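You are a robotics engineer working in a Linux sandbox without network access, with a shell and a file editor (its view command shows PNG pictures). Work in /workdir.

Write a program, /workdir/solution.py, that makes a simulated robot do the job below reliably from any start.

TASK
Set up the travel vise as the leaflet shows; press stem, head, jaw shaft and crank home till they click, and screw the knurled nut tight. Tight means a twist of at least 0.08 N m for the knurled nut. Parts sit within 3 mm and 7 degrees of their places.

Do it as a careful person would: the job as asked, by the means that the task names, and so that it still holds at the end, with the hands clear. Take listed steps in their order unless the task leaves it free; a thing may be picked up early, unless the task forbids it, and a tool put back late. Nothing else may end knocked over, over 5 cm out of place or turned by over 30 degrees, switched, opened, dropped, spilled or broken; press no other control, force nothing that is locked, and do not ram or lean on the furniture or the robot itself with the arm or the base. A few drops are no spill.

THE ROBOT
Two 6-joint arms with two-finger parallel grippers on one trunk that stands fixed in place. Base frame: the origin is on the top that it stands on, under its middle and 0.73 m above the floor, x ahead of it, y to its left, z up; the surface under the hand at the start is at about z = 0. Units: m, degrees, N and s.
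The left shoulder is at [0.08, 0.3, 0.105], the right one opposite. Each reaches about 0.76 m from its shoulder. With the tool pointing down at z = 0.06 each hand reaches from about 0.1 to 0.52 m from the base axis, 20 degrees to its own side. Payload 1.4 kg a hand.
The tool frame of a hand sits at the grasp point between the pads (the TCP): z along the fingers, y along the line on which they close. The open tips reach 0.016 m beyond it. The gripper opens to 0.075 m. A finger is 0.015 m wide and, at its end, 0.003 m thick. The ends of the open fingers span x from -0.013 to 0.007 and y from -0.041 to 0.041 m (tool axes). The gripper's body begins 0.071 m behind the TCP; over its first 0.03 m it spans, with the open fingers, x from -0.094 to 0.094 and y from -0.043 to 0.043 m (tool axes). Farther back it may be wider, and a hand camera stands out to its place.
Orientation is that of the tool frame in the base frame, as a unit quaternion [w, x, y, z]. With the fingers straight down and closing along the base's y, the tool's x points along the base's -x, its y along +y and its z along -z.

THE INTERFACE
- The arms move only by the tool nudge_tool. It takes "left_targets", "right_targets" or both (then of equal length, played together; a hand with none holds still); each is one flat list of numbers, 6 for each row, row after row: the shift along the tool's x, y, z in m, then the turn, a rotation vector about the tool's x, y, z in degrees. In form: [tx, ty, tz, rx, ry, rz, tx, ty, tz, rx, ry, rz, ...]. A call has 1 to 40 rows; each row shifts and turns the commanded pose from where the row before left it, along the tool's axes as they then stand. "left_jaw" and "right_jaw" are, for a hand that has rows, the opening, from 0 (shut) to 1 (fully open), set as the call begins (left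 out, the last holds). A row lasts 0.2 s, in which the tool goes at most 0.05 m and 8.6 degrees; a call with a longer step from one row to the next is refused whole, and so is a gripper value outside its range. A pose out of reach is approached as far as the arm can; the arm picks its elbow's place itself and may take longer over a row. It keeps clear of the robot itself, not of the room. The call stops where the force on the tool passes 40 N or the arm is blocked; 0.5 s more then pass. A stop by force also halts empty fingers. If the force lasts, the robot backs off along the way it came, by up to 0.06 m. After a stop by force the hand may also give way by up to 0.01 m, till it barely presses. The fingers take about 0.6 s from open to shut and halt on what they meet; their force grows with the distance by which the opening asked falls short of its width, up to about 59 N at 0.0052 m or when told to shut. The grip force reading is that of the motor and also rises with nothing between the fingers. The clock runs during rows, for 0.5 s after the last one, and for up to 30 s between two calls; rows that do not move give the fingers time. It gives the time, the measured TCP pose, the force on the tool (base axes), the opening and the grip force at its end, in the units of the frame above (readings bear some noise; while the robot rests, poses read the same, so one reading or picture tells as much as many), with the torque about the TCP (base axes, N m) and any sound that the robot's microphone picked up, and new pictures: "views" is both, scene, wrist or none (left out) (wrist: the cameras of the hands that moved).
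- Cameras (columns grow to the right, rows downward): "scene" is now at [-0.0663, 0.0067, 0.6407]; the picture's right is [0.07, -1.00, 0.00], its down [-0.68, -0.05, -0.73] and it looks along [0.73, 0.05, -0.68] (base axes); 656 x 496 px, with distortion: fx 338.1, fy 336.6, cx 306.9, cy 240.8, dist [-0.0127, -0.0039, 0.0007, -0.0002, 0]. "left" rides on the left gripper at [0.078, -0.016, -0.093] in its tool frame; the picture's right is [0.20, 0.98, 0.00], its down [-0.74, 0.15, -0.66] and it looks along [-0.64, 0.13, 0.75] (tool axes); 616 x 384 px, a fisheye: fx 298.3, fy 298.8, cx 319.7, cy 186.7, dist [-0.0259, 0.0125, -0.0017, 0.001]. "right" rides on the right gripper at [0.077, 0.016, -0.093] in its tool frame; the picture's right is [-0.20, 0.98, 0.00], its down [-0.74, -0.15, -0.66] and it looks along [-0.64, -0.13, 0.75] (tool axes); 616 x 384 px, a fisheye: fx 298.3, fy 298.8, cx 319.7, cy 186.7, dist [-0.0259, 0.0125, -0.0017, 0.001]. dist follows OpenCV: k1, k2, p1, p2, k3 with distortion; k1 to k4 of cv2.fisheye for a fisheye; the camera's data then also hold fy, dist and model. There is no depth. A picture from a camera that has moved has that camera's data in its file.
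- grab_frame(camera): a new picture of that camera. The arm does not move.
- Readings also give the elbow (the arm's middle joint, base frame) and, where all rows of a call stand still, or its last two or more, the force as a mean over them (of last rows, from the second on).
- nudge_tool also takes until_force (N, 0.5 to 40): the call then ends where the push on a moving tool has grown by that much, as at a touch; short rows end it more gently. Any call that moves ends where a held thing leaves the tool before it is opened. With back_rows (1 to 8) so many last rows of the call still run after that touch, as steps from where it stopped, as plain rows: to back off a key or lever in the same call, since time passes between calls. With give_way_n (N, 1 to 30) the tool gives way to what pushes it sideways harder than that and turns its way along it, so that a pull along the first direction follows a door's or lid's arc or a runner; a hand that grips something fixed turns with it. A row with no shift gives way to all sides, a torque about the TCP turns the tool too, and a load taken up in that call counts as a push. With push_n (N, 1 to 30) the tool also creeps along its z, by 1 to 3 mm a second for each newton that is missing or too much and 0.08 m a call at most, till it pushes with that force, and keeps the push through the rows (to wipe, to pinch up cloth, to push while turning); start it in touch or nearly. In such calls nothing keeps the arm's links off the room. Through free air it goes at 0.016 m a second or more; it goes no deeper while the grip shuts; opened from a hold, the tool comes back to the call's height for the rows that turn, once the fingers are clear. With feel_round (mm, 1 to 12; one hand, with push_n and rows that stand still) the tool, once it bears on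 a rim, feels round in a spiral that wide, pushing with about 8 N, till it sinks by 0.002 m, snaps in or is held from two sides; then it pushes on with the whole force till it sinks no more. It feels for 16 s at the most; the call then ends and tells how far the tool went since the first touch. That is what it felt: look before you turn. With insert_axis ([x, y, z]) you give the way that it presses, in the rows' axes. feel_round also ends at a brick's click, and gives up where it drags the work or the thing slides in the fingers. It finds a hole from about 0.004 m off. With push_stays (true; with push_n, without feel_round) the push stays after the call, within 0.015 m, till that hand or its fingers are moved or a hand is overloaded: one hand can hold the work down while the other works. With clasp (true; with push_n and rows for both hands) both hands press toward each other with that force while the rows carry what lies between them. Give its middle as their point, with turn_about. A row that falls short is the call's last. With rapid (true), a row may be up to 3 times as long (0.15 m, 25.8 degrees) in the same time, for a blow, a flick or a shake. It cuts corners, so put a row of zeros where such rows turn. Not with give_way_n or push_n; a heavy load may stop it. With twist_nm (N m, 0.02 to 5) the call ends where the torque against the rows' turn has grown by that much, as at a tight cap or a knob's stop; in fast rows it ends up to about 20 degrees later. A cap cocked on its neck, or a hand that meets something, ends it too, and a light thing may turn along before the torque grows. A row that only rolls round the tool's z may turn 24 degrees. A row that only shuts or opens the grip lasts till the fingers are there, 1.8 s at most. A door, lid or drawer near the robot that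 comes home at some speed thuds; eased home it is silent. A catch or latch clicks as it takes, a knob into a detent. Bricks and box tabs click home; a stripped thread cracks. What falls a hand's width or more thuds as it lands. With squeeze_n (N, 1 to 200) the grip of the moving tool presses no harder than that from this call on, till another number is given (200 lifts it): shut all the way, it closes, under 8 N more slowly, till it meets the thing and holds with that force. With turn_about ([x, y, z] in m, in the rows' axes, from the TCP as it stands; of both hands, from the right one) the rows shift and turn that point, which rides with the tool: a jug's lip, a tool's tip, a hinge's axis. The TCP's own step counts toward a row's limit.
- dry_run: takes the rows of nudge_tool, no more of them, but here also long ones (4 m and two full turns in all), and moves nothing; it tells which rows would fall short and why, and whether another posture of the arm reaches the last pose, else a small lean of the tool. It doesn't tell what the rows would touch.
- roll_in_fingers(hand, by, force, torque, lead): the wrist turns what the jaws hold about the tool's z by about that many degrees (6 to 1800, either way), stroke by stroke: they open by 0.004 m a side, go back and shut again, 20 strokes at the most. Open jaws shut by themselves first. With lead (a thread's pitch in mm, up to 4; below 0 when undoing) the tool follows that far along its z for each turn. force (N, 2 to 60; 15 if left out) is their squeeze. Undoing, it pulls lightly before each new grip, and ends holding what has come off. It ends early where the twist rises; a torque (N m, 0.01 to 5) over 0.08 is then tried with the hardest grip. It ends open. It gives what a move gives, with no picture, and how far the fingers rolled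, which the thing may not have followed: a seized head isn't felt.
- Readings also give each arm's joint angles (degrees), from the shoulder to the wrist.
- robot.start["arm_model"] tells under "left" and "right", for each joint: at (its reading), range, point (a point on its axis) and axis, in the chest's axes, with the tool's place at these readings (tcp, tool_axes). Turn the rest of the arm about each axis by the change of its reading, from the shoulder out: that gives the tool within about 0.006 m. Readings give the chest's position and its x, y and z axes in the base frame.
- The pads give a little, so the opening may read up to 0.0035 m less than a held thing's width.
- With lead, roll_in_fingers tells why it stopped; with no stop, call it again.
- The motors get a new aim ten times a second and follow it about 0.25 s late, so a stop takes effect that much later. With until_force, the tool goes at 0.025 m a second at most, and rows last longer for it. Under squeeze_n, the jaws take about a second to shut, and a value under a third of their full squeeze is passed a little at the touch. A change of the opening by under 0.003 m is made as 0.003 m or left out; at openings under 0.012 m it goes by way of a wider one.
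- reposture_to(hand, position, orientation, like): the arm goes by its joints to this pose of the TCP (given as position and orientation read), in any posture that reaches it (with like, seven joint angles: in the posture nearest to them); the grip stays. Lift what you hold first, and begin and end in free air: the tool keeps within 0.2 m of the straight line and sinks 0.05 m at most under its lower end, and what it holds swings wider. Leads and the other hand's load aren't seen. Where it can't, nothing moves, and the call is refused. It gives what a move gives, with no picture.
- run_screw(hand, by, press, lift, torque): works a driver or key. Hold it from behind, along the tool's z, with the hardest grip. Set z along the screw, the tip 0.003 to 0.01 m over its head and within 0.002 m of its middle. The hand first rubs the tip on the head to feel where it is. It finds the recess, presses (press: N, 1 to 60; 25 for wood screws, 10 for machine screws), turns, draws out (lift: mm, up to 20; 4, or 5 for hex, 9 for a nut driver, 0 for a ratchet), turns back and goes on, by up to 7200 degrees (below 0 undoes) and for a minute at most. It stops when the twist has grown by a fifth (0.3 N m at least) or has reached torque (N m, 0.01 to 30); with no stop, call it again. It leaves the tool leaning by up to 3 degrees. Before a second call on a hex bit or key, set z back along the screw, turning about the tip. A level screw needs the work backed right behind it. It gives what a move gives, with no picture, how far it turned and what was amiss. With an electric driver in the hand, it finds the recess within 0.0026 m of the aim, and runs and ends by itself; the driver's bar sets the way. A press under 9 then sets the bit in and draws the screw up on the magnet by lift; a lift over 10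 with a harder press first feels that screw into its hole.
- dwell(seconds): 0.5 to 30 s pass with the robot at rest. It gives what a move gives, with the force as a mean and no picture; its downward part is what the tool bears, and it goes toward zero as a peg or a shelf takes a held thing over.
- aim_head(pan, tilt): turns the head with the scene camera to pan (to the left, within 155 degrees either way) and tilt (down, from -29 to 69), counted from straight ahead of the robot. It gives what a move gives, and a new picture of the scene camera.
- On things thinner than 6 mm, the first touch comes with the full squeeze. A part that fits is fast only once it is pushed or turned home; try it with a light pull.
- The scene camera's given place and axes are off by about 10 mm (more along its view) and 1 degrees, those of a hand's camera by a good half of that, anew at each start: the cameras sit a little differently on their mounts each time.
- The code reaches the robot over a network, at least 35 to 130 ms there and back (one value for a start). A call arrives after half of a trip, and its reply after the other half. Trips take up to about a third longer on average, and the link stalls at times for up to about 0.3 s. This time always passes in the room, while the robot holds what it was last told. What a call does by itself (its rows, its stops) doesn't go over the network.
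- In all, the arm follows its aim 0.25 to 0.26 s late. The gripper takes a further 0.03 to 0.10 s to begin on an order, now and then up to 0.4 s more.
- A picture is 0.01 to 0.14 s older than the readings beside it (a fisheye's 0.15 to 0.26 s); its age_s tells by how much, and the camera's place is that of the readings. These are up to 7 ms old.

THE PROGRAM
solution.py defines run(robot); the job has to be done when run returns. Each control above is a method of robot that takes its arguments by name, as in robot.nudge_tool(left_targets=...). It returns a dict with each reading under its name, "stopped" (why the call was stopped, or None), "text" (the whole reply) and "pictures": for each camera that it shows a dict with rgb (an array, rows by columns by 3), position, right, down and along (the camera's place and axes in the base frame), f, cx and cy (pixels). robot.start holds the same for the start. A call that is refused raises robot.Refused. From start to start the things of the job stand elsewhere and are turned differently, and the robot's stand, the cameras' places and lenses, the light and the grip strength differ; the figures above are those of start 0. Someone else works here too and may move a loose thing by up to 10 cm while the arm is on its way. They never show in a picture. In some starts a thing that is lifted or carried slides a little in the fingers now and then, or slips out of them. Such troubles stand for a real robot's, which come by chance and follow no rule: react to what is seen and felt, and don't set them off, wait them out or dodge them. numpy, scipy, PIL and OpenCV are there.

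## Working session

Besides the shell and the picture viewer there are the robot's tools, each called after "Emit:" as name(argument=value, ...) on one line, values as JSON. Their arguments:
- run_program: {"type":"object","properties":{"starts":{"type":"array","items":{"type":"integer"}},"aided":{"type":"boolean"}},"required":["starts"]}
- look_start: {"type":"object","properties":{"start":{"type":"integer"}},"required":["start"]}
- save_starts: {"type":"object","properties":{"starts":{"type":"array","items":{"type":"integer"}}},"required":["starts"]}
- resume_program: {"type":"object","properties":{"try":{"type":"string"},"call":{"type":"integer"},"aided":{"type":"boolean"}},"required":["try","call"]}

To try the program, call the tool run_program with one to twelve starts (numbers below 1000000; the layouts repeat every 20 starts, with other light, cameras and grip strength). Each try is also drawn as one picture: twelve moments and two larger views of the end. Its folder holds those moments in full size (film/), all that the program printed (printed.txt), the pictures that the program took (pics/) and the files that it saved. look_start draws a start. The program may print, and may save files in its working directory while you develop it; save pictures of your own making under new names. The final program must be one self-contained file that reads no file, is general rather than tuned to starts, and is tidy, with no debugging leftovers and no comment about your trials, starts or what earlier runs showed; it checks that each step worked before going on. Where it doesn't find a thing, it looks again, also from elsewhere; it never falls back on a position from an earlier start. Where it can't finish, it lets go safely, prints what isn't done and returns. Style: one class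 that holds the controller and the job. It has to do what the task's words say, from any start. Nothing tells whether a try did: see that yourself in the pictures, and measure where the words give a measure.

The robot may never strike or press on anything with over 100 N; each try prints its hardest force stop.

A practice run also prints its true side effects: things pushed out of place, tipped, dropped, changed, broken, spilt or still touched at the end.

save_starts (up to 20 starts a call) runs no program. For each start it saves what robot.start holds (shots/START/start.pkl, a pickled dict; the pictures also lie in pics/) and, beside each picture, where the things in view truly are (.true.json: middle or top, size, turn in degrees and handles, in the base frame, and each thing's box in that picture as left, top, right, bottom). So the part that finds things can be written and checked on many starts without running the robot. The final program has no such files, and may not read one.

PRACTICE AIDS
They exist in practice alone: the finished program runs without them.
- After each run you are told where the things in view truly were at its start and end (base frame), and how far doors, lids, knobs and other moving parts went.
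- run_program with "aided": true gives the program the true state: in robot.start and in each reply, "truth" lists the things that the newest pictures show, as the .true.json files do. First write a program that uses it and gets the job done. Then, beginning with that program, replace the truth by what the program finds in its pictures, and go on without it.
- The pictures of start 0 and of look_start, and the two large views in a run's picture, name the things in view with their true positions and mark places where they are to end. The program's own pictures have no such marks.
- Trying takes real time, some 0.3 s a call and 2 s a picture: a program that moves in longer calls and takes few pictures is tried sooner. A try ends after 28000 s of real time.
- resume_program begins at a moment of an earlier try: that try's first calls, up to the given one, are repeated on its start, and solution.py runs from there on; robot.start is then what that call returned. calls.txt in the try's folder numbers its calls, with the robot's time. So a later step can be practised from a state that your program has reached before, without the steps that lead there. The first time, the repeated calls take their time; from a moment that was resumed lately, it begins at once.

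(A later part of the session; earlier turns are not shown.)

```bash
cd /workdir; cat src/a_geom.py src/b_models.py
```

```text
"""Sets up the travel vise as its leaflet shows.

Every part has a model of convex solids. The models are fitted to the edges and colours of the pictures, and
one Kalman filter holds the parts' poses together with the errors of the joints and of the cameras' mounts.
Grips and paths are planned against the same models. Lengths are in metres; the models are given in mm.
"""
import itertools
import re
from types import SimpleNamespace as Record

import cv2
import numpy as np
from scipy.spatial import ConvexHull
from scipy.spatial.distance import cdist
from scipy.spatial.transform import Rotation

MM = 0.001
DEG = np.pi / 180
X, Y, Z = np.eye(3)


# ---------------------------------------------------------------- poses

def unit(v):
    return v / (np.linalg.norm(v, axis=-1, keepdims=True) + 1e-12)


def pose(rotation=np.eye(3), position=(0, 0, 0)):
    m = np.eye(4)
    m[:3, :3], m[:3, 3] = rotation, position
    return m


def shift(vector):
    return pose(position=vector)


def turn(axis, degrees):
    return pose(cv2.Rodrigues(np.asarray(axis, float) * degrees * DEG)[0])


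def inverse(m):
    return pose(m[:3, :3].T, -m[:3, :3].T @ m[:3, 3])


def carry(m, points):
    return points @ m[:3, :3].T + m[:3, 3]


def from_twist(twist):
    """The pose of a twist: a rotation vector, then a shift."""
    return pose(cv2.Rodrigues(np.array(twist[:3], float))[0], twist[3:])


def to_twist(m):
    return np.r_[Rotation.from_matrix(m[:3, :3]).as_rotvec(), m[:3, 3]]


def skew(v):
    return np.array([[0, -v[2], v[1]], [v[2], 0, -v[0]], [-v[1], v[0], 0.0]])


def adjoint(m):
    """Takes a small twist from the frame m into the frame in which m is given."""
    a = np.zeros((6, 6))
    a[:3, :3] = a[3:, 3:] = m[:3, :3]
    a[3:, :3] = skew(m[:3, 3]) @ m[:3, :3]
    return a


def spread(degrees, millimetres):
    """The covariance of a twist."""
    return np.diag(np.r_[np.ones(3) * degrees * DEG, np.ones(3) * millimetres * MM] ** 2)


def gap(a, b):
    """How far two poses are apart, in metres and degrees."""
    twist = to_twist(inverse(a) @ b)
    return np.linalg.norm(twist[3:]), np.linalg.norm(twist[:3]) / DEG


def heading(m):
    return np.arctan2(m[1, 0], m[0, 0]) / DEG


# ---------------------------------------------------------------- models

COLOURS = DARK, BRASS, RED, BLUE, STEEL, WHITE, BROWN = range(7)


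def solid(points, colour):
    """The convex hull of points (mm), with its faces and edges."""
    points = np.asarray(points, float) * MM
    hull = ConvexHull(points)
    normals = hull.equations[:, :3]
    edges = []
    for i, corners in enumerate(hull.simplices):
        for k, j in enumerate(hull.neighbors[i]):
            if j > i and normals[i] @ normals[j] < 0.9995:
                edges.append((*points[np.delete(corners, k)], normals[i], normals[j]))
    _, first = np.unique(np.round(hull.equations, 5) + 0.0, axis=0, return_index=True)
    corners = points[hull.vertices]
    middle = (corners.min(0) + corners.max(0)) / 2
    return Record(planes=hull.equations[first], corners=corners, edges=edges, colour=colour, middle=middle,
                  radius=np.linalg.norm(corners - middle, axis=1).max(),
                  triangles=points[hull.simplices], normals=normals)


def box(xs, ys, zs, colour):
    return solid(list(itertools.product(xs, ys, zs)), colour)


def ring(axis, at, radius, centre=(0, 0, 0), sides=28):
    """The corners (mm) of a circle about a coordinate axis; of a square, if it has four sides."""
    angles = (np.arange(sides) + 0.5) * 2 * np.pi / sides
    radius = radius * (np.sqrt(2) if sides == 4 else 1.003)
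    flat = np.c_[np.full(sides, at), radius * np.cos(angles), radius * np.sin(angles)]
    return np.roll(flat, int(np.argmax(axis)), axis=1) + centre


def turned(axis, profile, colour, centre=(0, 0, 0), sides=28):
    """A solid of revolution from (place along the axis, radius) pairs."""
    return solid(np.vstack([ring(axis, at, radius, centre, sides) for at, radius in profile]), colour)


def model(solids, holes=()):
    """Points along the edges and on the faces of a thing. A hole is its rim, its outward normal and its colour."""
    rows = []

    def add_edge(a, b, left, right, colour, kind):
        length = np.linalg.norm(b - a)
        count = int(np.ceil(length / np.clip(length / 14, 1.3 * MM, 6 * MM)))
        for t in (np.arange(count) + 0.5) / count:
            rows.append(np.r_[a + t * (b - a), (b - a) / length, left, right, length / count, colour, kind])

    for s in solids:
        for a, b, left, right in s.edges:
            add_edge(a, b, left, right, s.colour, left @ right < 0.8)
    for rim, normal, colour in holes:
        for a, b in zip(rim * MM, np.roll(rim, 1, axis=0) * MM):
            add_edge(a, b, normal, normal, colour, 2)
    edges = np.array(rows)
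    edges = edges[depth_in(solids, edges[:, :3]) < 0.1 * MM]
    triangles = np.vstack([s.triangles for s in solids])
    area = np.linalg.norm(np.cross(triangles[:, 1] - triangles[:, 0], triangles[:, 2] - triangles[:, 0]), axis=1)
    random = np.random.default_rng(0)
    chosen = np.searchsorted(np.cumsum(area), (np.arange(500) + 0.5) / 500 * area.sum())
    spots = np.einsum('nk,nkd->nd', random.dirichlet([1.5] * 3, len(chosen)), triangles[chosen])
    normals = np.vstack([s.normals for s in solids])[chosen]
    colours = np.concatenate([np.full(len(s.triangles), s.colour) for s in solids])[chosen]
    bare = depth_in(solids, spots + 0.3 * MM * normals) < 0
    for rim, normal, _ in holes:
        bare &= np.linalg.norm(spots - rim.mean(0) * MM, axis=1) > np.linalg.norm(rim[0] - rim.mean(0)) * MM
    corners = np.vstack([s.corners for s in solids])
    middle = (corners.min(0) + corners.max(0)) / 2
    return Record(solids=solids, points=edges[:, :3], tangents=edges[:, 3:6], left=edges[:, 6:9],
                  right=edges[:, 9:12], lengths=edges[:, 12], colours=edges[:, 13].astype(int),
                  kinds=edges[:, 14].astype(int), spots=spots[bare], spot_normals=normals[bare],
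                  spot_colours=colours[bare], corners=corners, middle=middle,
                  radius=np.linalg.norm(corners - middle, axis=1).max())


def depth_in(solids, points):
    """How deep points lie in the solids; negative outside."""
    return np.max([-(points @ s.planes[:, :3].T + s.planes[:, 3]).max(-1) for s in solids], axis=0)


def blocked(solids, eye, points, grow=-0.15 * MM):
    """Which of the lines from the eye to the points pass through a solid."""
    hit = np.zeros(len(points), bool)
    rays = points - eye
    lengths = np.linalg.norm(rays, axis=1)
    for s in solids:
        along = np.clip(rays @ (s.middle - eye) / lengths ** 2, 0, 1)
        near = np.nonzero(~hit & (np.linalg.norm(eye + along[:, None] * rays - s.middle, axis=1)
                                  < s.radius + abs(grow)))[0]
        if len(near):
            rate = rays[near] @ s.planes[:, :3].T + 1e-12
            t = (grow - s.planes[:, :3] @ eye - s.planes[:, 3]) / rate
            enter, leave = np.where(rate < 0, t, 0).max(1), np.where(rate > 0, t, 1).min(1)
            hit[near] = np.maximum(enter, 0) < np.minimum(leave, 1)
    return hit


def collar(colour):
    return turned(Z, [(0, 11), (13, 11)], colour, sides=4)


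def bar(start, end, colour):
    """The arm of a collar between two points (x, y)."""
    start, end = np.array(start, float), np.array(end, float)
    side = unit(end - start)[::-1] * [4, -4]
    return solid([(*(p + k * side), z) for p in (start, end) for k in (1, -1) for z in (0, 4)], colour)


def wire(start, end):
    return solid(np.vstack([ring(Z, p[2], 1.5, (p[0], p[1], 0), 6) for p in (start, end)]), STEEL)


def square_hole(at, normal, colour):
    return ring(Z, at, 5.3, sides=4), normal, colour


MODELS = {
    'pedestal': model([box((-30, 100), (-45, 45), (0, 8.5), DARK), turned(Z, [(8.5, 15.3), (32, 13)], DARK)],
                      [square_hole(32, Z, DARK)]),
    'stem': model([turned(Z, [(0, 3.8), (2, 5), (86, 5)], STEEL, sides=4),
                   turned(Z, [(86, 5), (94, 5)], RED, sides=4),
                   turned(Z, [(94, 5), (110, 5), (112, 3.8)], STEEL, sides=4)]),
    'sleeve': model([turned(Z, [(0, 10.1), (0.9, 11), (35.1, 11), (36, 10.1)], BRASS)],
                    [square_hole(36, Z, BRASS), square_hole(0, -Z, BRASS)]),
    'rest': model([collar(RED), bar((11, 0), (138, 0), RED), wire((135, 0, 4), (135, 0, 33.5)),
                   wire((135, 0, 33.5), (135, 11, 44)), wire((135, 0, 33.5), (135, -11, 44))],
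                  [square_hole(13, Z, RED), square_hole(0, -Z, RED)]),
    'screen': model([collar(BLUE), bar((8, 4.1), (95, 46.2), BLUE), box((62, 122), (44.5, 48.1), (0, 65.2), WHITE)],
                    [square_hole(13, Z, BLUE), square_hole(0, -Z, BLUE)]),
    'head': model([solid([(x, a * y, b * z) for x in (-19, 19) for y, z in ((11, 6.7), (6.7, 10.3))
                          for a in (1, -1) for b in (1, -1)], DARK),
                   box((-10.9, 10.9), (-10.9, 10.9), (-27.8, -10.3), DARK), turned(X, [(19, 9.7), (22, 9.7)], BRASS),
                   turned(Z, [(10.3, 2.5), (17.6, 2.5)], STEEL, sides=14)],
                  [(ring(X, -19, 5.1), -X, DARK), (ring(X, 22, 5.1), X, BRASS), square_hole(-27.8, -Z, DARK)]),
    'shaft': model([turned(X, [(-51.3, 3.8), (-48.5, 4.9), (0, 4.9)], STEEL), turned(X, [(0, 9), (6.8, 9)], STEEL),
                    turned(X, [(6.8, 7), (27.8, 7)], STEEL), turned(X, [(27.8, 9), (41.5, 9)], BRASS),
                    turned(X, [(41.5, 5.6), (54, 5), (69.7, 1.5)], DARK)]),
    'crank': model([turned(X, [(-13.8, 10), (0, 10)], BRASS), box((-5.8, 0), (-5, 5), (-37.8, -8), BRASS),
                    turned(X, [(-23.8, 6), (-5.8, 6)], BROWN, centre=(0, 0, -32))], [(ring(X, 0, 5), X, BRASS)]),
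    'nut': model([turned(Z, [(0, 9), (13.7, 9)], BRASS)], [(ring(Z, 0, 3), -Z, BRASS)]),
    'holder': model([box((-23, 23), (-16, 16), (-4, -2), WHITE), box((-11, 11), (-11, 11), (-2, 16), WHITE)]),
    'cradle': model([box((-45, 43.5), (-14, 14), (-24, -21), WHITE), box((-38, -32), (-8.3, 8.3), (-21, 0), WHITE),
                     box((32, 38), (-12.4, 12.4), (-21, 0), WHITE)]),
    'leaflet': model([solid([(x, y, z) for y in (-210, 210) for x, z in ((0, 1), (134, 265), (137, 263), (3, 0))],
                            WHITE)]),
}


def finger(side):
    """The finger on one side of the tool's y axis, with its pad at y = 0."""
    def section(z, far, inner, outer):
        return [(x, side * y, z) for x in (7.3, far) for y in (inner, outer)]
    knuckle, root = section(-9.6, -27.1, 0.9, 7.4), section(-45, -60.2, 3.4, 21.8)
    return [solid(section(16, -3.2, 0.1, 2.8) + section(11.2, -8.5, 0.1, 3.7) + knuckle, DARK),
            solid(knuckle + root, DARK), solid(root + section(-53, -76, 3.4, 25) + section(-61.2, -90, 3.4, 25), DARK)]


def open_fingers(opening):
    """A model of both fingers with only those edges that stand free against the room."""
    shape = model([solid((s.corners + side * Y * opening / 2) / MM, DARK) for side in (1, -1) for s in finger(side)[:2]])
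    shape.kinds[:] = 0
    shape.lengths[shape.points[:, 2] < -44.5 * MM] = 0
    return shape


def links(side):
    """The solids of an arm, for each frame of its chain."""
    return {0: [turned(Z, [(0, 48), (145, 55)], DARK, sides=8)],
            1: [box((-38, 38), (-40, 40), (0, 300), WHITE)],
            2: [box((-95, 40), (-55, 55), (-40, 80), DARK), box((-90, -30), (-32, 32), (80, 275), WHITE)],
            3: [box((-88, 30), (-36, 36), (-32, 32), DARK), box((-88, -35), (-32, 32), (32, 104), DARK)],
            6: [box((-94, 9), (-46, 46), (-88, -61), DARK),
                turned(Z, [(-196, 32), (-88, 32)], DARK, centre=(-44, 0, 0), sides=8),
                box((58, 96), (16 * side - 18, 16 * side + 18), (-118, -75), DARK),
                box((-15, 60), (16 * side - 16, 16 * side + 16), (-125, -103), DARK)]}


FINGERS = {side: finger(side) for side in (1, -1)}
LINKS = {'left': links(-1), 'right': links(1)}
MAST = [turned(Z, [(0, 62), (25, 62)], DARK, sides=8),
        solid(np.vstack([ring(Z, 0, 32, sides=4), ring(Z, 520, 30, (-100, 0, 0), 4)]), DARK)]
```

```bash
cd /workdir; cat src/f_grips.py src/g_class.py
```

```text
# ---------------------------------------------------------------- grips and fits

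PAD = np.array([0, 0, 9]) * MM
WIDEST = 0.075
LEANS = {'crank': 40, 'nut': 30, 'rest': 20, 'screen': 20, 'sleeve': 20, 'head': 10}
WEIGHTS = {'pedestal': 7.5, 'stem': 0.8, 'sleeve': 0.8, 'shaft': 0.8}


def balls(solids, slacks):
    """Balls (centre, radius) that cover the solids and stand out from each by its slack (mm) at most."""
    found = []
    for s, slack in zip(solids, np.broadcast_to(slacks, len(solids)) * MM):
        low, high = s.corners.min(0), s.corners.max(0)
        step = max(slack, (np.prod(high - low) / 2500) ** (1 / 3))
        grid = np.array(list(itertools.product(*(np.linspace(a, b, int((b - a) / step) + 3) for a, b in zip(low, high)))))
        points = np.vstack([grid[depth_in([s], grid) > -1e-6], s.corners])
        radii = depth_in([s], points) + slack
        covers = cdist(points, points) <= radii[:, None]
        bare = np.ones(len(points), bool)
        while bare.any():
            best = np.argmax(covers[:, bare].sum(1))
            found.append(np.r_[points[best], radii[best]])
            bare &= ~covers[best]
    return np.array(found)


FINGER_BALLS = balls(FINGERS[1], [2, 5, 8])
LINK_BALLS = {hand: {k: balls(solids, 9 if k == 6 else 16) for k, solids in LINKS[hand].items()} for hand in LINKS}
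HULLS = {name: MODELS[name].corners[ConvexHull(MODELS[name].corners).vertices] for name in LOOKS}
LOAD_BALLS = {name: balls(MODELS[name].solids, 7 if name == 'pedestal' else 3) for name in LOOKS}


def hand_balls(hand, opening):
    finger_balls = FINGER_BALLS + [0, opening / 2, 0, 0]
    return np.vstack([LINK_BALLS[hand][6], finger_balls, finger_balls * [1, -1, 1, 1]])


def distance_to(solids, place, spheres, reach=0.06):
    """The least distance between solids and each of a stack of sets of balls, up to a reach."""
    centres, radii = carry(inverse(place), spheres[..., :3]), spheres[..., 3]
    least = np.full(radii.shape, reach)
    for s in solids:
        outside = np.maximum(s.corners.min(0) - centres, centres - s.corners.max(0))
        near = outside.max(-1) < radii + reach
        apart = np.maximum(np.linalg.norm(np.maximum(outside[near], 0), axis=1) - 1e-9, -depth_in([s], centres[near]))
        least[near] = np.minimum(least[near], apart - radii[near])
    return least.min(-1)


def grips(name, *pinches, shallow=0):
    """The tool's poses in a part's frame for pinches: a point (mm), the directions across, the width, a cost."""
    found = []
    face = np.array([(x, 0, z) for z in np.arange(-10, 16.5, 2) for x in np.linspace(7, max(0.88 * z - 18.4, -28), 9)])
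    face[:, 0] = np.minimum(face[:, 0], 7) * MM
    face[:, 2] *= MM
    for point, directions, width, cost in pinches:
        for across, sign, angle in itertools.product(directions, (1, -1), range(0, 360, 10)):
            start = Rotation.align_vectors([sign * across, Z if abs(across[2]) < 0.9 else X], [Y, Z], [1e3, 1])[0]
            tool = pose(start.as_matrix(), np.array(point) * MM) @ turn(Y, angle) @ shift(-PAD - shallow * MM * Z)
            pads = carry(tool, np.vstack([face + k * Y * width * MM / 2 for k in (1, -1)]))
            found.append((tool, width * MM, cost, depth_in(MODELS[name].solids, pads).max() < 0.6 * MM))
    poses, widths, costs, fitting = map(np.array, zip(*found))
    return Record(poses=poses[fitting], widths=widths[fitting], costs=costs[fitting])


def around(axis, first, angles):
    return [turn(axis, angle)[:3, :3] @ first for angle in angles]


LEVEL = around(Z, X, range(0, 180, 15))
GRIPS = {
    'pedestal': grips('pedestal', ((0, 0, 19), (X,), 30, 0), ((0, 0, 19), around(Z, X, (-10, 10)), 30, 0.5)),
    'stem': grips('stem', ((0, 0, 68), (X, Y), 10, 0), ((0, 0, 98), (X, Y), 10, 0.5)),
    'sleeve': grips('sleeve', ((0, 0, 22), LEVEL, 22, 0)),
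    'rest': grips('rest', ((0, 0, 10.5), (Y,), 22, 0), ((0, 0, 14), (X,), 22, 2)),
    'screen': grips('screen', ((0, 0, 10.5), (Y,), 22, 0), ((0, 0, 14), (X,), 22, 2), ((85, 46.3, 52), (Y,), 3.6, 2)),
    'head': grips('head', ((0, 0, -1), (Y,), 22, 0), ((1.5, 0, 0), (X,), 41, 0.5), shallow=1.5),
    'shaft': grips('shaft', *(((17, 0, 0) + 3.5 * up, (np.cross(up, X),), 14, 0) for up in around(X, Z, range(-30, 31, 15))),
                   ((34.6, 0, 0), (Y,), 18, 0.5)),
    'crank': grips('crank', ((-8, 0, 0), (Y,), 20, 0), ((-6.9, 0, 0), (X,), 13.8, 1),
                   *(((-6.5, 1.3 * k, -13.9), (unit(Z - 0.125 * k * Y),), 47.8, 1) for k in (1, -1)), shallow=2.5),
    'nut': grips('nut', ((0, 0, 11), LEVEL, 18, 0)),
}


def fit_on(parent, seat, way, travel, mouth, clicks=False, turns=1):
    """Where (mm) a part sits on another, the way and the travel by which it gets there, the point of it that meets
    the other first, whether it clicks, and in how many turns about its way it may sit."""
    return Record(parent=parent, seats=[shift(np.array(seat) * MM) @ turn(way, k * 360 / turns) for k in range(turns)],
                  way=way, travel=travel * MM, mouth=np.array(mouth) * MM, clicks=clicks)


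FITS = {
    'stem': fit_on('pedestal', (0, 0, 10), -Z, 22, (0, 0, 0), True, 4),
    'sleeve': fit_on('pedestal', (0, 0, 32), -Z, 90, (0, 0, 0), False, 4),
    'rest': fit_on('pedestal', (0, 0, 68.5), -Z, 53.5, (0, 0, 0)),
    'screen': fit_on('pedestal', (0, 0, 82), -Z, 40, (0, 0, 0)),
    'head': fit_on('pedestal', (0, 0, 134), -Z, 15.8, (0, 0, -27.8), True),
    'shaft': fit_on('head', (22, 0, 0), -X, 51.3, (-51.3, 0, 0), True, 24),
    'crank': fit_on('head', (-21, 0, 0), X, 8.3, (0, 0, 0), True),
    'nut': fit_on('head', (0, 0, 10.3), -Z, 7.3, (0, 0, 0), False, 12),
}
BRACING = {'shaft': Record(hand='left', part='head', width=22, lean=15),
           'crank': Record(hand='right', part='shaft', width=18, lean=55)}
STROKE = 90

# ---------------------------------------------------------------- the robot and the job

EYES = {'left': 'left eye', 'right': 'right eye', 'scene': 'scene eye'}
PLAY = np.radians([0.06, 0.1, 0.1, 0.15, 0.15, 0.15])
PARKED = {'left': np.radians([25, -25, 95, 75, 90, 0]), 'right': np.radians([-25, -25, 95, 75, 90, 0])}
SITE = shift([0.17, -0.06, 0]) @ turn(Z, -90)
WORK_ROOM = [box((-135, 190), (-60, 60), (0, 100), DARK)]
HOVER, LIFT, HOME, REGRIP = 0.04, 0.03, 0.005, 3.0
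STANDS = ('holder', 'cradle')
FLEX, STRONGEST, SURE = 0.25 * MM, 32, 0.56


class ViseBuilder:
    """Keeps a filtered picture of the arms and the parts, plans and drives the arms, and does the job.
    A step that fails raises RuntimeError."""

    def __init__(self, robot):
        self.robot, self.now = robot, robot.start
        self.things, self.arms, self.slots = {}, {}, {}
        self.covariance = np.zeros((0, 0))
        self.random = np.random.default_rng(0)
        self.clutter, self.misleading, self.done, self.fumbled = [], [], [], set()
        self.site, self.helper, self.steady_aim, self.clicked = SITE, None, None, set()
        for hand in HANDS:
            data = robot.start['arm_model'][hand]
            base = (np.array(robot.start['chest position']) + data['point'][0]) * [1, 1, 0]
            q = angles_for(base, self.tool_reading(hand))
            lens = view_of(robot.start['pictures'][hand])
            self.arms[hand] = Record(base=base, limits=np.radians(data['range'])[JOINTS].T, q=q, aim=q, trim=np.zeros(6),
                                     offset=np.zeros(6), play=np.zeros(6), opening=WIDEST, burden=0, lens=lens,
                                     trail=[])
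            self.reset((hand, 'offset'), np.diag(np.radians([0.5, 0.6, 0.7, 2.2, 2.2, 2.2]) ** 2))
            self.reset((hand, 'play'), np.diag(PLAY ** 2))
            mount = inverse(self.tool_reading(hand)) @ lens.read
            self.attach(EYES[hand], hand, mount, spread(0.35, [3.5, 3.5, 7]))

    # ------------------------------------------------------------ what is known

    def tool_reading(self, hand):
        rotation = Rotation.from_quat(np.roll(self.now[hand + '_orientation'], -1)).as_matrix()
        return pose(rotation, self.now[hand + '_position'])

    def reset(self, key, covariance):
        """Gives six states of the filter a new covariance, tied to no others."""
        if key not in self.slots:
            self.slots[key] = slice(len(self.covariance), len(self.covariance) + 6)
            self.covariance = np.pad(self.covariance, (0, 6))
        slot = self.slots[key]
        self.covariance[slot], self.covariance[:, slot] = 0, 0
        self.covariance[slot, slot] = covariance

    def attach(self, name, parent, local, covariance):
        self.things[name] = Record(parent=parent, local=local, rough=False)
        self.reset(name, covariance)

    def angles(self, hand):
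        arm = self.arms[hand]
        return arm.q + arm.offset + arm.play

    def world(self, name):
        if name is None:
            return np.eye(4)
        if name in HANDS:
            return tool_at(self.arms[name].base, self.angles(name))
        return self.world(self.things[name].parent) @ self.things[name].local

    def sensitivity(self, name):
        """How the filter's states move a thing, as a twist in the base frame."""
        if name in self.things:
            rows = self.sensitivity(self.things[name].parent)
            rows[:, self.slots[name]] = adjoint(self.world(name))
            return rows
        rows = np.zeros((6, len(self.covariance)))
        if name in HANDS:
            for kind in ('offset', 'play'):
                rows[:, self.slots[name, kind]] = jacobian(self.arms[name].base, self.angles(name))
        return rows

    def relative(self, name, frame):
        """How the filter's states move a thing against a frame, as a twist in its own."""
        return adjoint(inverse(self.world(name))) @ (self.sensitivity(name) - self.sensitivity(frame))

    def doubt(self, name, frame):
        rows = self.relative(name, frame)
        return rows @ self.covariance @ rows.T

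    def update(self, rows, information, pull):
        """The filter's step for a measurement in information form."""
        cross = self.covariance @ rows.T
        gain = cross @ np.linalg.inv(np.eye(6) + information @ rows @ cross)
        change = gain @ pull
        self.covariance -= gain @ information @ cross.T
        self.covariance = (self.covariance + self.covariance.T) / 2
        for key, thing in self.things.items():
            thing.local = thing.local @ from_twist(change[self.slots[key]])
        for hand, arm in self.arms.items():
            arm.offset = arm.offset + change[self.slots[hand, 'offset']]
            arm.play = arm.play + change[self.slots[hand, 'play']]

    def absorb(self, name, eye, fit):
        """Takes a fit into the filter, trusting it no further than the models are exact."""
        twist = to_twist(inverse(self.world(name)) @ self.world(eye) @ fit.place)
        middle = np.average(fit.seen.points, axis=0, weights=fit.seen.weights)
        toward = inverse(fit.place)[:3, 3] - middle
        distance, size = np.linalg.norm(toward), np.linalg.norm(fit.seen.points - middle, axis=1).mean()
        floor = spread(0.1 + 0.4 * MM * distance / size / DEG / 0.1, 0.8 * distance)
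        floor[3:, 3:] += np.outer(toward, toward) * (0.002 + 0.15 * MM / size) ** 2
        floor = adjoint(shift(middle)) @ floor @ adjoint(shift(middle)).T
        soften = np.linalg.inv(np.eye(6) + fit.information @ floor)
        self.update(self.relative(name, eye), soften @ fit.information, soften @ (fit.information @ twist + fit.pull))

    def lay(self, name, world, degrees, millimetres):
        """Notes that a part rests on the table, in the stance that is nearest to a pose."""
        look = LOOKS[name]
        stance = max(look.stances + look.knocked, key=lambda stance: stance.pose[2, :3] @ world[2, :3])
        level = turn(Z, heading(world @ inverse(stance.pose))) @ stance.pose
        level[:2, 3] += (carry(world, look.anchor) - carry(level, look.anchor))[:2]
        lean = 0.2 if abs(stance.pose[2, 2]) > 0.99 or name == 'head' else 1.5
        covariance = table_spread(level, look.anchor, degrees, millimetres, lean)
        if stance.stand and stance.stand not in self.things:
            self.attach(stance.stand, None, level, covariance)
            self.attach(name, stance.stand, np.eye(4), spread(0.4, 0.5))
        else:
            self.attach(name, None, level, covariance)

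    def forget(self, name):
        """Drops what is known of a part, and of the stand that it is in."""
        parent = self.things.pop(name).parent
        if parent in STANDS:
            del self.things[parent]

    def loosen(self, name, covariance):
        self.covariance[self.slots[name], self.slots[name]] += covariance

    def held(self, hand):
        return next((name for name in LOOKS if name in self.things and self.things[name].parent == hand), None)

    def rough(self, name):
        """Whether a thing, or what stands in it, has been seen only from afar."""
        return any(thing.rough for key, thing in self.things.items() if name in (key, thing.parent))

    def bodies(self):
        return [name for name in self.things if name not in EYES.values()]

    def shape(self, name):
        return MODELS[name.split()[0]]

    def arm_solids(self, hand):
        frames = chain(self.arms[hand].base, self.angles(hand))
        return [(solids, frames[k]) for k, solids in LINKS[hand].items()] + [
            (FINGERS[side], frames[6] @ shift(side * Y * self.arms[hand].opening / 2)) for side in (1, -1)]

    # ------------------------------------------------------------ seeing

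    def picture(self, camera):
        return view_of(self.robot.grab_frame(camera=camera)['pictures'][camera])

    def screens(self, camera, target=None, eye=None):
        """All that may hide a thing from a camera."""
        back = inverse(self.world(EYES[camera]) if eye is None else eye)
        found = [screen_of(MAST, back, 5 * MM)] if camera == 'scene' else []
        for hand in HANDS:
            solids = self.arm_solids(hand)
            if hand == camera:
                own = inverse(self.things[EYES[hand]].local) @ inverse(self.world(hand))
                found += [screen_of(s[:1] if s is LINKS[hand][6] else s, own @ at, 0.7 * MM) for s, at in solids[-3:]]
            else:
                found += [screen_of(s, back @ at, (6 if camera == 'scene' else 2) * MM) for s, at in solids]
        return found + [screen_of(self.shape(name).solids, back @ self.world(name),
                                  3 * MM if camera == 'scene' and target not in self.things else -0.3 * MM)
                        for name in self.bodies() if name != target
                        and not (name in STANDS and target in self.things and self.things[target].rough)]

    def track(self, view, camera, name):
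        """Fits a known thing. True if it is there, False if it should show and doesn't, None if it is out of sight."""
        eye, shape, others = EYES[camera], self.shape(name), self.screens(camera, name)
        prior = inverse(self.world(eye)) @ self.world(name)
< truncated lines 284-330 >
...ra, name), wanted,
                      12 if knocked else 8)
        if not fits or fits[0].worth < (0.5 if camera == 'scene' else SURE):
            return False
        fit = fits[0]
        if not known or np.greater(gap(self.world(name), fit.world), (0.03, 12)).any():
            if known:
                self.forget(name)
            self.lay(name, fit.world, 20, 30)
        self.absorb(name, eye, fit)
        self.things[name].rough = np.linalg.norm(fit.place[:3, 3]) > 0.27
        if self.things[name].rough:
            self.loosen(self.things[name].parent or name, table_spread(fit.world, look.anchor, 3, 2, 0.1))
        return True

    def overview(self):
        """Parks the arms and finds the leaflets and the parts from above."""
        for hand in HANDS:
            self.calibrate(hand)
        rise = {hand: [arm.q, arm.q + np.radians([0, -15, 0, 0, 0, 0]), PARKED[hand]] for hand, arm in self.arms.items()}
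        self.drive({hand: self.rows_along(hand, path) for hand, path in rise.items()})
        view = view_of(self.robot.aim_head(pan=0, tilt=52)['pictures']['scene'])
        self.attach(EYES['scene'], None, view.read, spread(0.5, [5, 5, 10]))
        for k, fit in enumerate(find_leaflets(view, view.read, self.screens('scene'))):
            world = view.read @ fit.place
            level = shift(world[:3, 3] * [1, 1, 0]) @ turn(Z, heading(world))
            self.attach(f'leaflet {k}', None, level, spread([0.2, 0.5, 3], [30, 30, 1]))
            self.absorb(f'leaflet {k}', EYES['scene'], fit)
        for name in LOOKS:
            self.spot(view, 'scene', name)

    # ------------------------------------------------------------ driving

    def drive(self, paths, **options):
        """Sends the arms through commanded joint angles, one row for each."""
        count = max(map(len, paths.values()))
        for first in range(0, count, 40):
            rows = {}
            for hand, path in paths.items():
                arm = self.arms[hand]
                part = np.array([arm.aim] + [path[min(k, len(path) - 1)] for k in range(first, min(first + 40, count))])
                tools = tool_at(arm.base, part)
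                twists = np.array([to_twist(inverse(a) @ b) for a, b in zip(tools, tools[1:])])
                rows[hand + '_targets'] = np.c_[twists[:, 3:], twists[:, :3] / DEG].ravel().tolist()
                arm.aim = part[-1]
            self.note(self.robot.nudge_tool(**rows, **options))
            if self.now['stopped'] or 'out of reach' in self.now['text']:
                for hand in paths:
                    self.arms[hand].aim, self.arms[hand].trim = self.arms[hand].q, np.zeros(6)
                raise RuntimeError(self.now['stopped'] or 'a pose was out of reach')

    def note(self, reply):
        """Takes in the readings. The joints' play is drawn anew as far as they have moved. Along its shaft, the vise
        goes with a hand that steadies it."""
        if self.steady_aim is not None:
            before, self.now = carry(self.tool_reading(self.helper), PAD), reply
            vise = self.things['pedestal']
            vise.local = vise.local @ shift(X * (vise.local[:3, 0] @ (carry(self.tool_reading(self.helper), PAD) - before)))
        self.now = reply
        if re.search('heard:.*(snap|click)', reply['text']):
            self.clicked.update(filter(None, map(self.held, HANDS)))
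        for hand, arm in self.arms.items():
            q, slot = angles_for(arm.base, self.tool_reading(hand)), self.slots[hand, 'play']
            kept = np.exp(-np.abs(q - arm.q).max() / (12 * DEG))
            self.covariance[slot] *= kept
            self.covariance[:, slot] *= kept
            self.covariance[slot, slot] += (1 - kept ** 2) * np.diag(PLAY ** 2)
            arm.q, arm.play, arm.opening = q, arm.play * kept, reply[hand + '_gripper_width']
        for name in self.bodies():
            self.loosen(name, spread(0.02, 0.02))

    def rows_along(self, hand, corners, pace=1.0):
        """Rows through corners in joint space, slow at the ends of each stretch."""
        rows = []
        for a, b in zip(corners, corners[1:]):
            tools = tool_at(self.arms[hand].base, np.linspace(a, b, 21))
            steps = np.array([gap(s, t) for s, t in zip(tools, tools[1:])]).max(0) * 20
            count = int(max(steps[0] / 0.045, steps[1] / 8, np.abs(b - a).max() / (10 * DEG)) / pace * 1.3) + 2
            t = np.arange(1, count + 1) / count
            rows += list(a + np.outer(t - 0.28 * np.sin(2 * np.pi * t) / (2 * np.pi), b - a)) + [b]
        return rows

    def give(self, hand, q, force, point):
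        """The angles by which the soft joints give under a force at a point of the tool."""
        base = self.arms[hand].base
        return jacobian(base, q).T @ np.r_[np.cross(carry(tool_at(base, q), point), force), force] / STIFFNESS

    def command(self, hand, q):
        """The command that brings the joints to these angles with the load that the hand bears."""
        arm, name = self.arms[hand], self.held(hand)
        sag = self.give(hand, q, -arm.burden * Z, carry(self.things[name].local, MODELS[name].middle)) if name else 0
        return q - arm.offset - arm.play + arm.trim - sag

    def command_for(self, hand, tool):
        return self.command(hand, angles_for(self.arms[hand].base, tool))

    def line(self, hand, tool, step=0.012):
        """Rows that take the tool straight to a pose."""
        arm = self.arms[hand]
        start, end = tool_at(arm.base, np.array([arm.aim, self.command_for(hand, tool)]))
        twist = to_twist(inverse(start) @ end)
        count = int(max(np.linalg.norm(twist[3:]) / step, np.linalg.norm(twist[:3]) / (5 * DEG))) + 1
        return angles_for(arm.base, np.array([start @ from_twist(twist * (k + 1) / count) for k in range(count)]))

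    def glide(self, hand, tool, step=0.012, gain=0.5):
        """Goes straight to a pose, and trims the next command by a share of the miss. Gives the miss, as a twist."""
        arm = self.arms[hand]
        self.drive({hand: self.line(hand, tool, step)})
        arm.trim = arm.trim + gain * (angles_for(arm.base, tool) - self.angles(hand))
        return to_twist(inverse(tool) @ self.world(hand))

    def settle(self, hand, tool, within=0.8 * MM, tries=6):
        for k in range(tries):
            miss = self.glide(hand, tool, gain=0.7 if k < 2 else 0.5)
            if np.linalg.norm(miss[3:]) < within and np.linalg.norm(miss[:3]) < 700 * within * DEG:
                return

    def set_jaw(self, hand, opening, **options):
        self.drive({hand: [self.arms[hand].aim]}, **{hand + '_jaw': min(opening / WIDEST, 1.0)}, **options)

    # ------------------------------------------------------------ planning

    def obstacles(self, hand, skip=()):
        """Solids that an arm has to keep clear of, each with its pose and an extra margin."""
        found = [(self.shape(name).solids, self.world(name), 6 * MM if self.rough(name) or ' ' in name else 0)
                 for name in self.bodies() if name not in skip and self.things[name].parent != hand]
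        other = other_hand(hand)
        if other not in skip:
            found += [(solids, place, 15 * MM if self.steady_aim is None else 4 * MM) for solids, place in self.arm_solids(other)]
        return found + [(MAST, np.eye(4), 10 * MM)]

    def clearance(self, hand, q, opening, obstacles, load=None, floor=0):
        """How far an arm stays from the table, the obstacles and itself, for each of a stack of joint angles.
        A load is a part's name and its pose in the hand; the table counts as lower by the floor."""
        frames = chain(self.arms[hand].base, q)
        sets = {**LINK_BALLS[hand], 6: hand_balls(hand, opening)}
        if load:
            sets[6] = np.vstack([sets[6], np.c_[carry(load[1], LOAD_BALLS[load[0]][:, :3]), LOAD_BALLS[load[0]][:, 3]]])
        spheres = {k: np.concatenate([b[:, :3] @ frames[:, k, :3, :3].transpose(0, 2, 1) + frames[:, k, None, :3, 3],
                                      np.broadcast_to(b[:, 3:], (len(q), len(b), 1))], -1) for k, b in sets.items()}
        moving = np.concatenate([spheres[k] for k in (1, 2, 3, 6)], 1)
        least = (moving[..., 2] - moving[..., 3]).min(1) + floor
        for solids, place, margin in obstacles:
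            corners = carry(place, np.vstack([s.corners for s in solids]))
            reach = moving[..., 3:] + margin + 0.03
            near = ((moving[..., :3] > corners.min(0) - reach) & (moving[..., :3] < corners.max(0) + reach)).all(-1)
            if near.any():
                apart = distance_to(solids, place, moving[near][:, None], margin + 0.03) - margin
                np.minimum.at(least, np.nonzero(near)[0], apart)
        for k in (0, 1):
            own = (spheres[6][..., :3] - frames[:, k, None, :3, 3]) @ frames[:, k, :3, :3]
            apart = distance_to(LINKS[hand][k], np.eye(4), np.concatenate([own, spheres[6][..., 3:]], -1), 0.05)
            least = np.minimum(least, apart - 10 * MM)
        wrist = np.linalg.norm(frames[:, 5, :2, 3] - self.arms[hand].base[:2], axis=1)
        return np.minimum(np.minimum(least, wrist - 0.04), 0.03)

    def strain(self, hand, tools):
        """A cost for each of a stack of tool poses: it grows near the joints' ends and where the hand's body is low."""
        arm = self.arms[hand]
        q = angles_for(arm.base, tools) - arm.offset
        room = np.minimum(q - arm.limits[0], arm.limits[1] - q) / DEG
        room[..., 2] = np.minimum(room[..., 2], q[..., 2] / DEG - 22)
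        corners = np.vstack([s.corners for s in LINKS[hand][6]])
        lowest = (tools[..., 2, :3] @ corners.T).min(-1) + tools[..., 2, 3]
        wrist = np.linalg.norm(tools[..., :2, 3] - tools[..., :2, :3] @ TIP - arm.base[:2], axis=-1)
        cost = (ramp(room, 22, 0) ** 2).sum(-1) + 1.5 * ramp(lowest, 0.055, 0.01) + 2 * ramp(wrist, 0.14, 0.07)
        return np.where((room.min(-1) > 2.5) & (lowest > 0.012) & (wrist > 0.07), cost, np.inf)

    def load(self, hand):
        name = self.held(hand)
        return name and (name, self.things[name].local)

    def route(self, hand, goal, opening, margin=0.016):
        """Corners in joint space of a clear way to the goal: straight, by raised places, or found by random trees."""
        arm, obstacles, load = self.arms[hand], self.obstacles(hand) + self.clutter, self.load(hand)
        ends = np.array([self.angles(hand), goal])
        places, rooms = tool_at(arm.base, ends)[:, :3, 3], self.clearance(hand, ends, opening, obstacles, load)
        known, bounds = {}, arm.limits + np.radians([[4, 4, 25, 4, 12, 4], [-4, -4, -4, -4, -12, -4]])
        if rooms[1] < -3 * MM:
            return None

        def clear(a, b):
            key = a.tobytes(), b.tobytes()
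            if key not in known:
                q = np.linspace(a, b, int(np.abs(b - a).max() / (3 * DEG)) + 4)
                away = np.linalg.norm(tool_at(arm.base, q)[:, None, :3, 3] - places, axis=2)
                needed = np.minimum((rooms - 2 * MM + 0.15 * away).min(1), margin)
                known[key] = all((self.clearance(hand, q[k::3], opening, obstacles, load) >= needed[k::3]).all()
                                 for k in range(3))
            return known[key]

        def raised(q):
            tool = tool_at(arm.base, q)
            tools = np.array([shift(up * Z) @ tool @ shift(-back * Z)
                              for up, back in ((0.04, 0), (0, 0.05), (0.09, 0), (0, 0.11), (0.07, 0.06), (0.16, 0))])
            options = [*angles_for(arm.base, tools), *(q - np.radians([0, k, 0, 0, 0, 0]) for k in (15, 30))]
            return [[q]] + [[q, option] for option in np.clip(options, *bounds)]

        def length(path):
            return sum(np.abs((b - a) * [1, 1, 1, 0.6, 0.6, 0.4]).max() + 0.15 for a, b in zip(path, path[1:]))

        def passes(path):
            legs = list(zip(path, path[1:]))
            return all(clear(a, b) for a, b in legs[:1] + legs[::-1])

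        trees = [raised(q) for q in ends]
        trees[0] += [[ends[0], *arm.trail[:k + 1]] for k in range(len(arm.trail))]
        path = next(filter(passes, sorted((a + b[::-1] for a, b in itertools.product(*trees)), key=length)), None)
        trees = path or [list(filter(passes, tree)) for tree in trees]
        for k in range(0 if path else 600):
            middle = (ends[k % 2], ends.mean(0), PARKED[hand])[k % 3]
            target = np.clip(middle + self.random.normal(size=6) * 30 * DEG, *bounds)
            branch = min(trees[k % 2], key=lambda branch: np.linalg.norm(branch[-1] - target))
            q = branch[-1] + (target - branch[-1]) * min(self.random.uniform(0.1, 0.9) / np.linalg.norm(target - branch[-1]), 1)
            if clear(branch[-1], q):
                trees[k % 2].append(branch + [q])
                facing = min(trees[1 - k % 2], key=lambda branch: np.linalg.norm(branch[-1] - q))
                if clear(q, facing[-1]):
                    path = (branch + [q] + facing[::-1])[::1 - 2 * (k % 2)]
                    break
        corners = path and path[:1]
        while path and len(path) > 1:
            path = path[next((k for k in range(len(path) - 1, 1, -1) if clear(path[0], path[k])), 1):]
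            corners.append(path[0])
        return corners

    def way_to(self, hand, goal, opening):
        """A route, or None; the other arm is parked first if it is idle and in the way."""
        other, widest = other_hand(hand), max(self.arms[hand].opening, opening or 0)
        idle = goal is not PARKED[hand] and not self.held(other) and other != self.helper
        crowd = [(solids, place, 0.04) for solids, place in self.arm_solids(other)]
        path = None
        if not idle or self.clearance(hand, goal[None], widest, crowd, self.load(hand), floor=1) > 0.02:
            path = self.route(hand, goal, widest)
        if path is None and idle:
            self.park(other)
            path = self.route(hand, goal, widest)
        return path or self.route(hand, goal, widest, 0.005)

    def follow(self, hand, path, opening):
        arm = self.arms[hand]
        corners = [arm.aim] + [np.clip(self.command(hand, q), *(arm.limits + [[DEG], [-DEG]])) for q in path[1:]]
        arm.trail = path[-2::-1]
        jaw = {} if opening is None else {hand + '_jaw': min(opening / WIDEST, 1.0)}
        self.drive({hand: self.rows_along(hand, corners, 0.6 if self.held(hand) else 0.9)}, **jaw)

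    def travel(self, hand, goal, opening=None):
        """Takes an arm to joint angles, or its tool to a pose."""
        path = self.way_to(hand, angles_for(self.arms[hand].base, goal) if goal.ndim == 2 else goal, opening)
        if path is None:
            raise RuntimeError(f'the {hand} arm found no clear way')
        self.follow(hand, path, opening)

    def park(self, hand):
        if np.abs(self.angles(hand) - PARKED[hand]).max() > 8 * DEG:
            self.travel(hand, PARKED[hand])
```

```bash
cd /workdir; sed -n 168,232p src/g_class.py
```

```text
                found += [screen_of(s, back @ at, (6 if camera == 'scene' else 2) * MM) for s, at in solids]
        return found + [screen_of(self.shape(name).solids, back @ self.world(name),
                                  3 * MM if camera == 'scene' and target not in self.things else -0.3 * MM)
                        for name in self.bodies() if name != target
                        and not (name in STANDS and target in self.things and self.things[target].rough)]

    def track(self, view, camera, name):
        """Fits a known thing. True if it is there, False if it should show and doesn't, None if it is out of sight."""
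        eye, shape, others = EYES[camera], self.shape(name), self.screens(camera, name)
        prior = inverse(self.world(eye)) @ self.world(name)
        seen = outline(view, shape, prior, others)
        if seen.weights.sum() < 50 or seen.share < 0.2:
            return None
        parent, extra = self.things[name].parent, np.zeros((6, 6))
        covariance = self.doubt(name, eye) + spread(0.3, 0.4)
        fit = match(view, shape, prior, covariance, others)
        if quality(fit) < 0.78 and name in LOOKS and parent in (None, *HANDS):
            pads = adjoint(inverse(self.things[name].local) @ shift(PAD))
            loose = (pads @ spread([6, 8, 4], [4, 1, 4]) @ pads.T if parent else
                     table_spread(self.world(name), LOOKS[name].anchor, 8, 6, 0.2))
            moved = match(view, shape, prior, covariance + loose, others)
            if quality(moved) > max(quality(fit) + 0.06, SURE + 0.04):
                fit, extra = moved, loose
        if quality(fit) < SURE:
            return False if seen.share > 0.5 else None
        self.loosen(name, extra)
        self.absorb(name, eye, fit)
        return True

    def look(self, camera, *first, view=None):
        """Takes a picture and fits all that is known and near. Gives the picture, with what was seen in it."""
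        view = view or self.picture(camera)
        eye = self.world(EYES[camera])[:3, 3]
        near = [name for name in self.bodies() if name in LOOKS and not self.rough(name)
                and (camera == 'scene' or np.linalg.norm(self.world(name)[:3, 3] - eye) < 0.3)]
        near.sort(key=lambda name: -self.shape(name).radius)
        view.seen = {name: self.track(view, camera, name) for name in dict.fromkeys([*first, *near])}
        return view

    def calibrate(self, hand):
        """Finds how the hand's camera sits from how it sees the open fingers."""
        view, eye = self.arms[hand].lens, EYES[hand]
        shape, prior = open_fingers(self.now[hand + '_gripper_width']), inverse(self.things[eye].local)
        fit = match(view, shape, prior, self.doubt(hand, eye), particles=2500)
        if quality(fit) > SURE:
            self.absorb(hand, eye, fit)

    def spot(self, view, camera, name, around=None, reach=1.0, knocked=False):
        """Looks for a part all over a picture, or around a place, and notes where it is."""
        def wanted(points):
            chosen = in_region(points) if around is None else np.linalg.norm(points - around[:2], axis=1) < reach
            for place in [place for wrong, place in self.misleading if wrong == name]:
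                chosen &= np.linalg.norm(points - place[:2], axis=1) > 0.025
            return chosen
        look, eye, known = LOOKS[name], EYES[camera], self.things.get(name)
        stances = [stance for stance in look.stances if stance.stand not in self.things or known and known.parent]
        fits = detect(view, self.world(eye), look, stances + knocked * look.knocked, self.screens(camera, name), wanted,
                      12 if knocked else 8)
        if not fits or fits[0].worth < (0.5 if camera == 'scene' else SURE):
            return False
        fit = fits[0]
        if not known or np.greater(gap(self.world(name), fit.world), (0.03, 12)).any():
            if known:
                self.forget(name)
            self.lay(name, fit.world, 20, 30)
```

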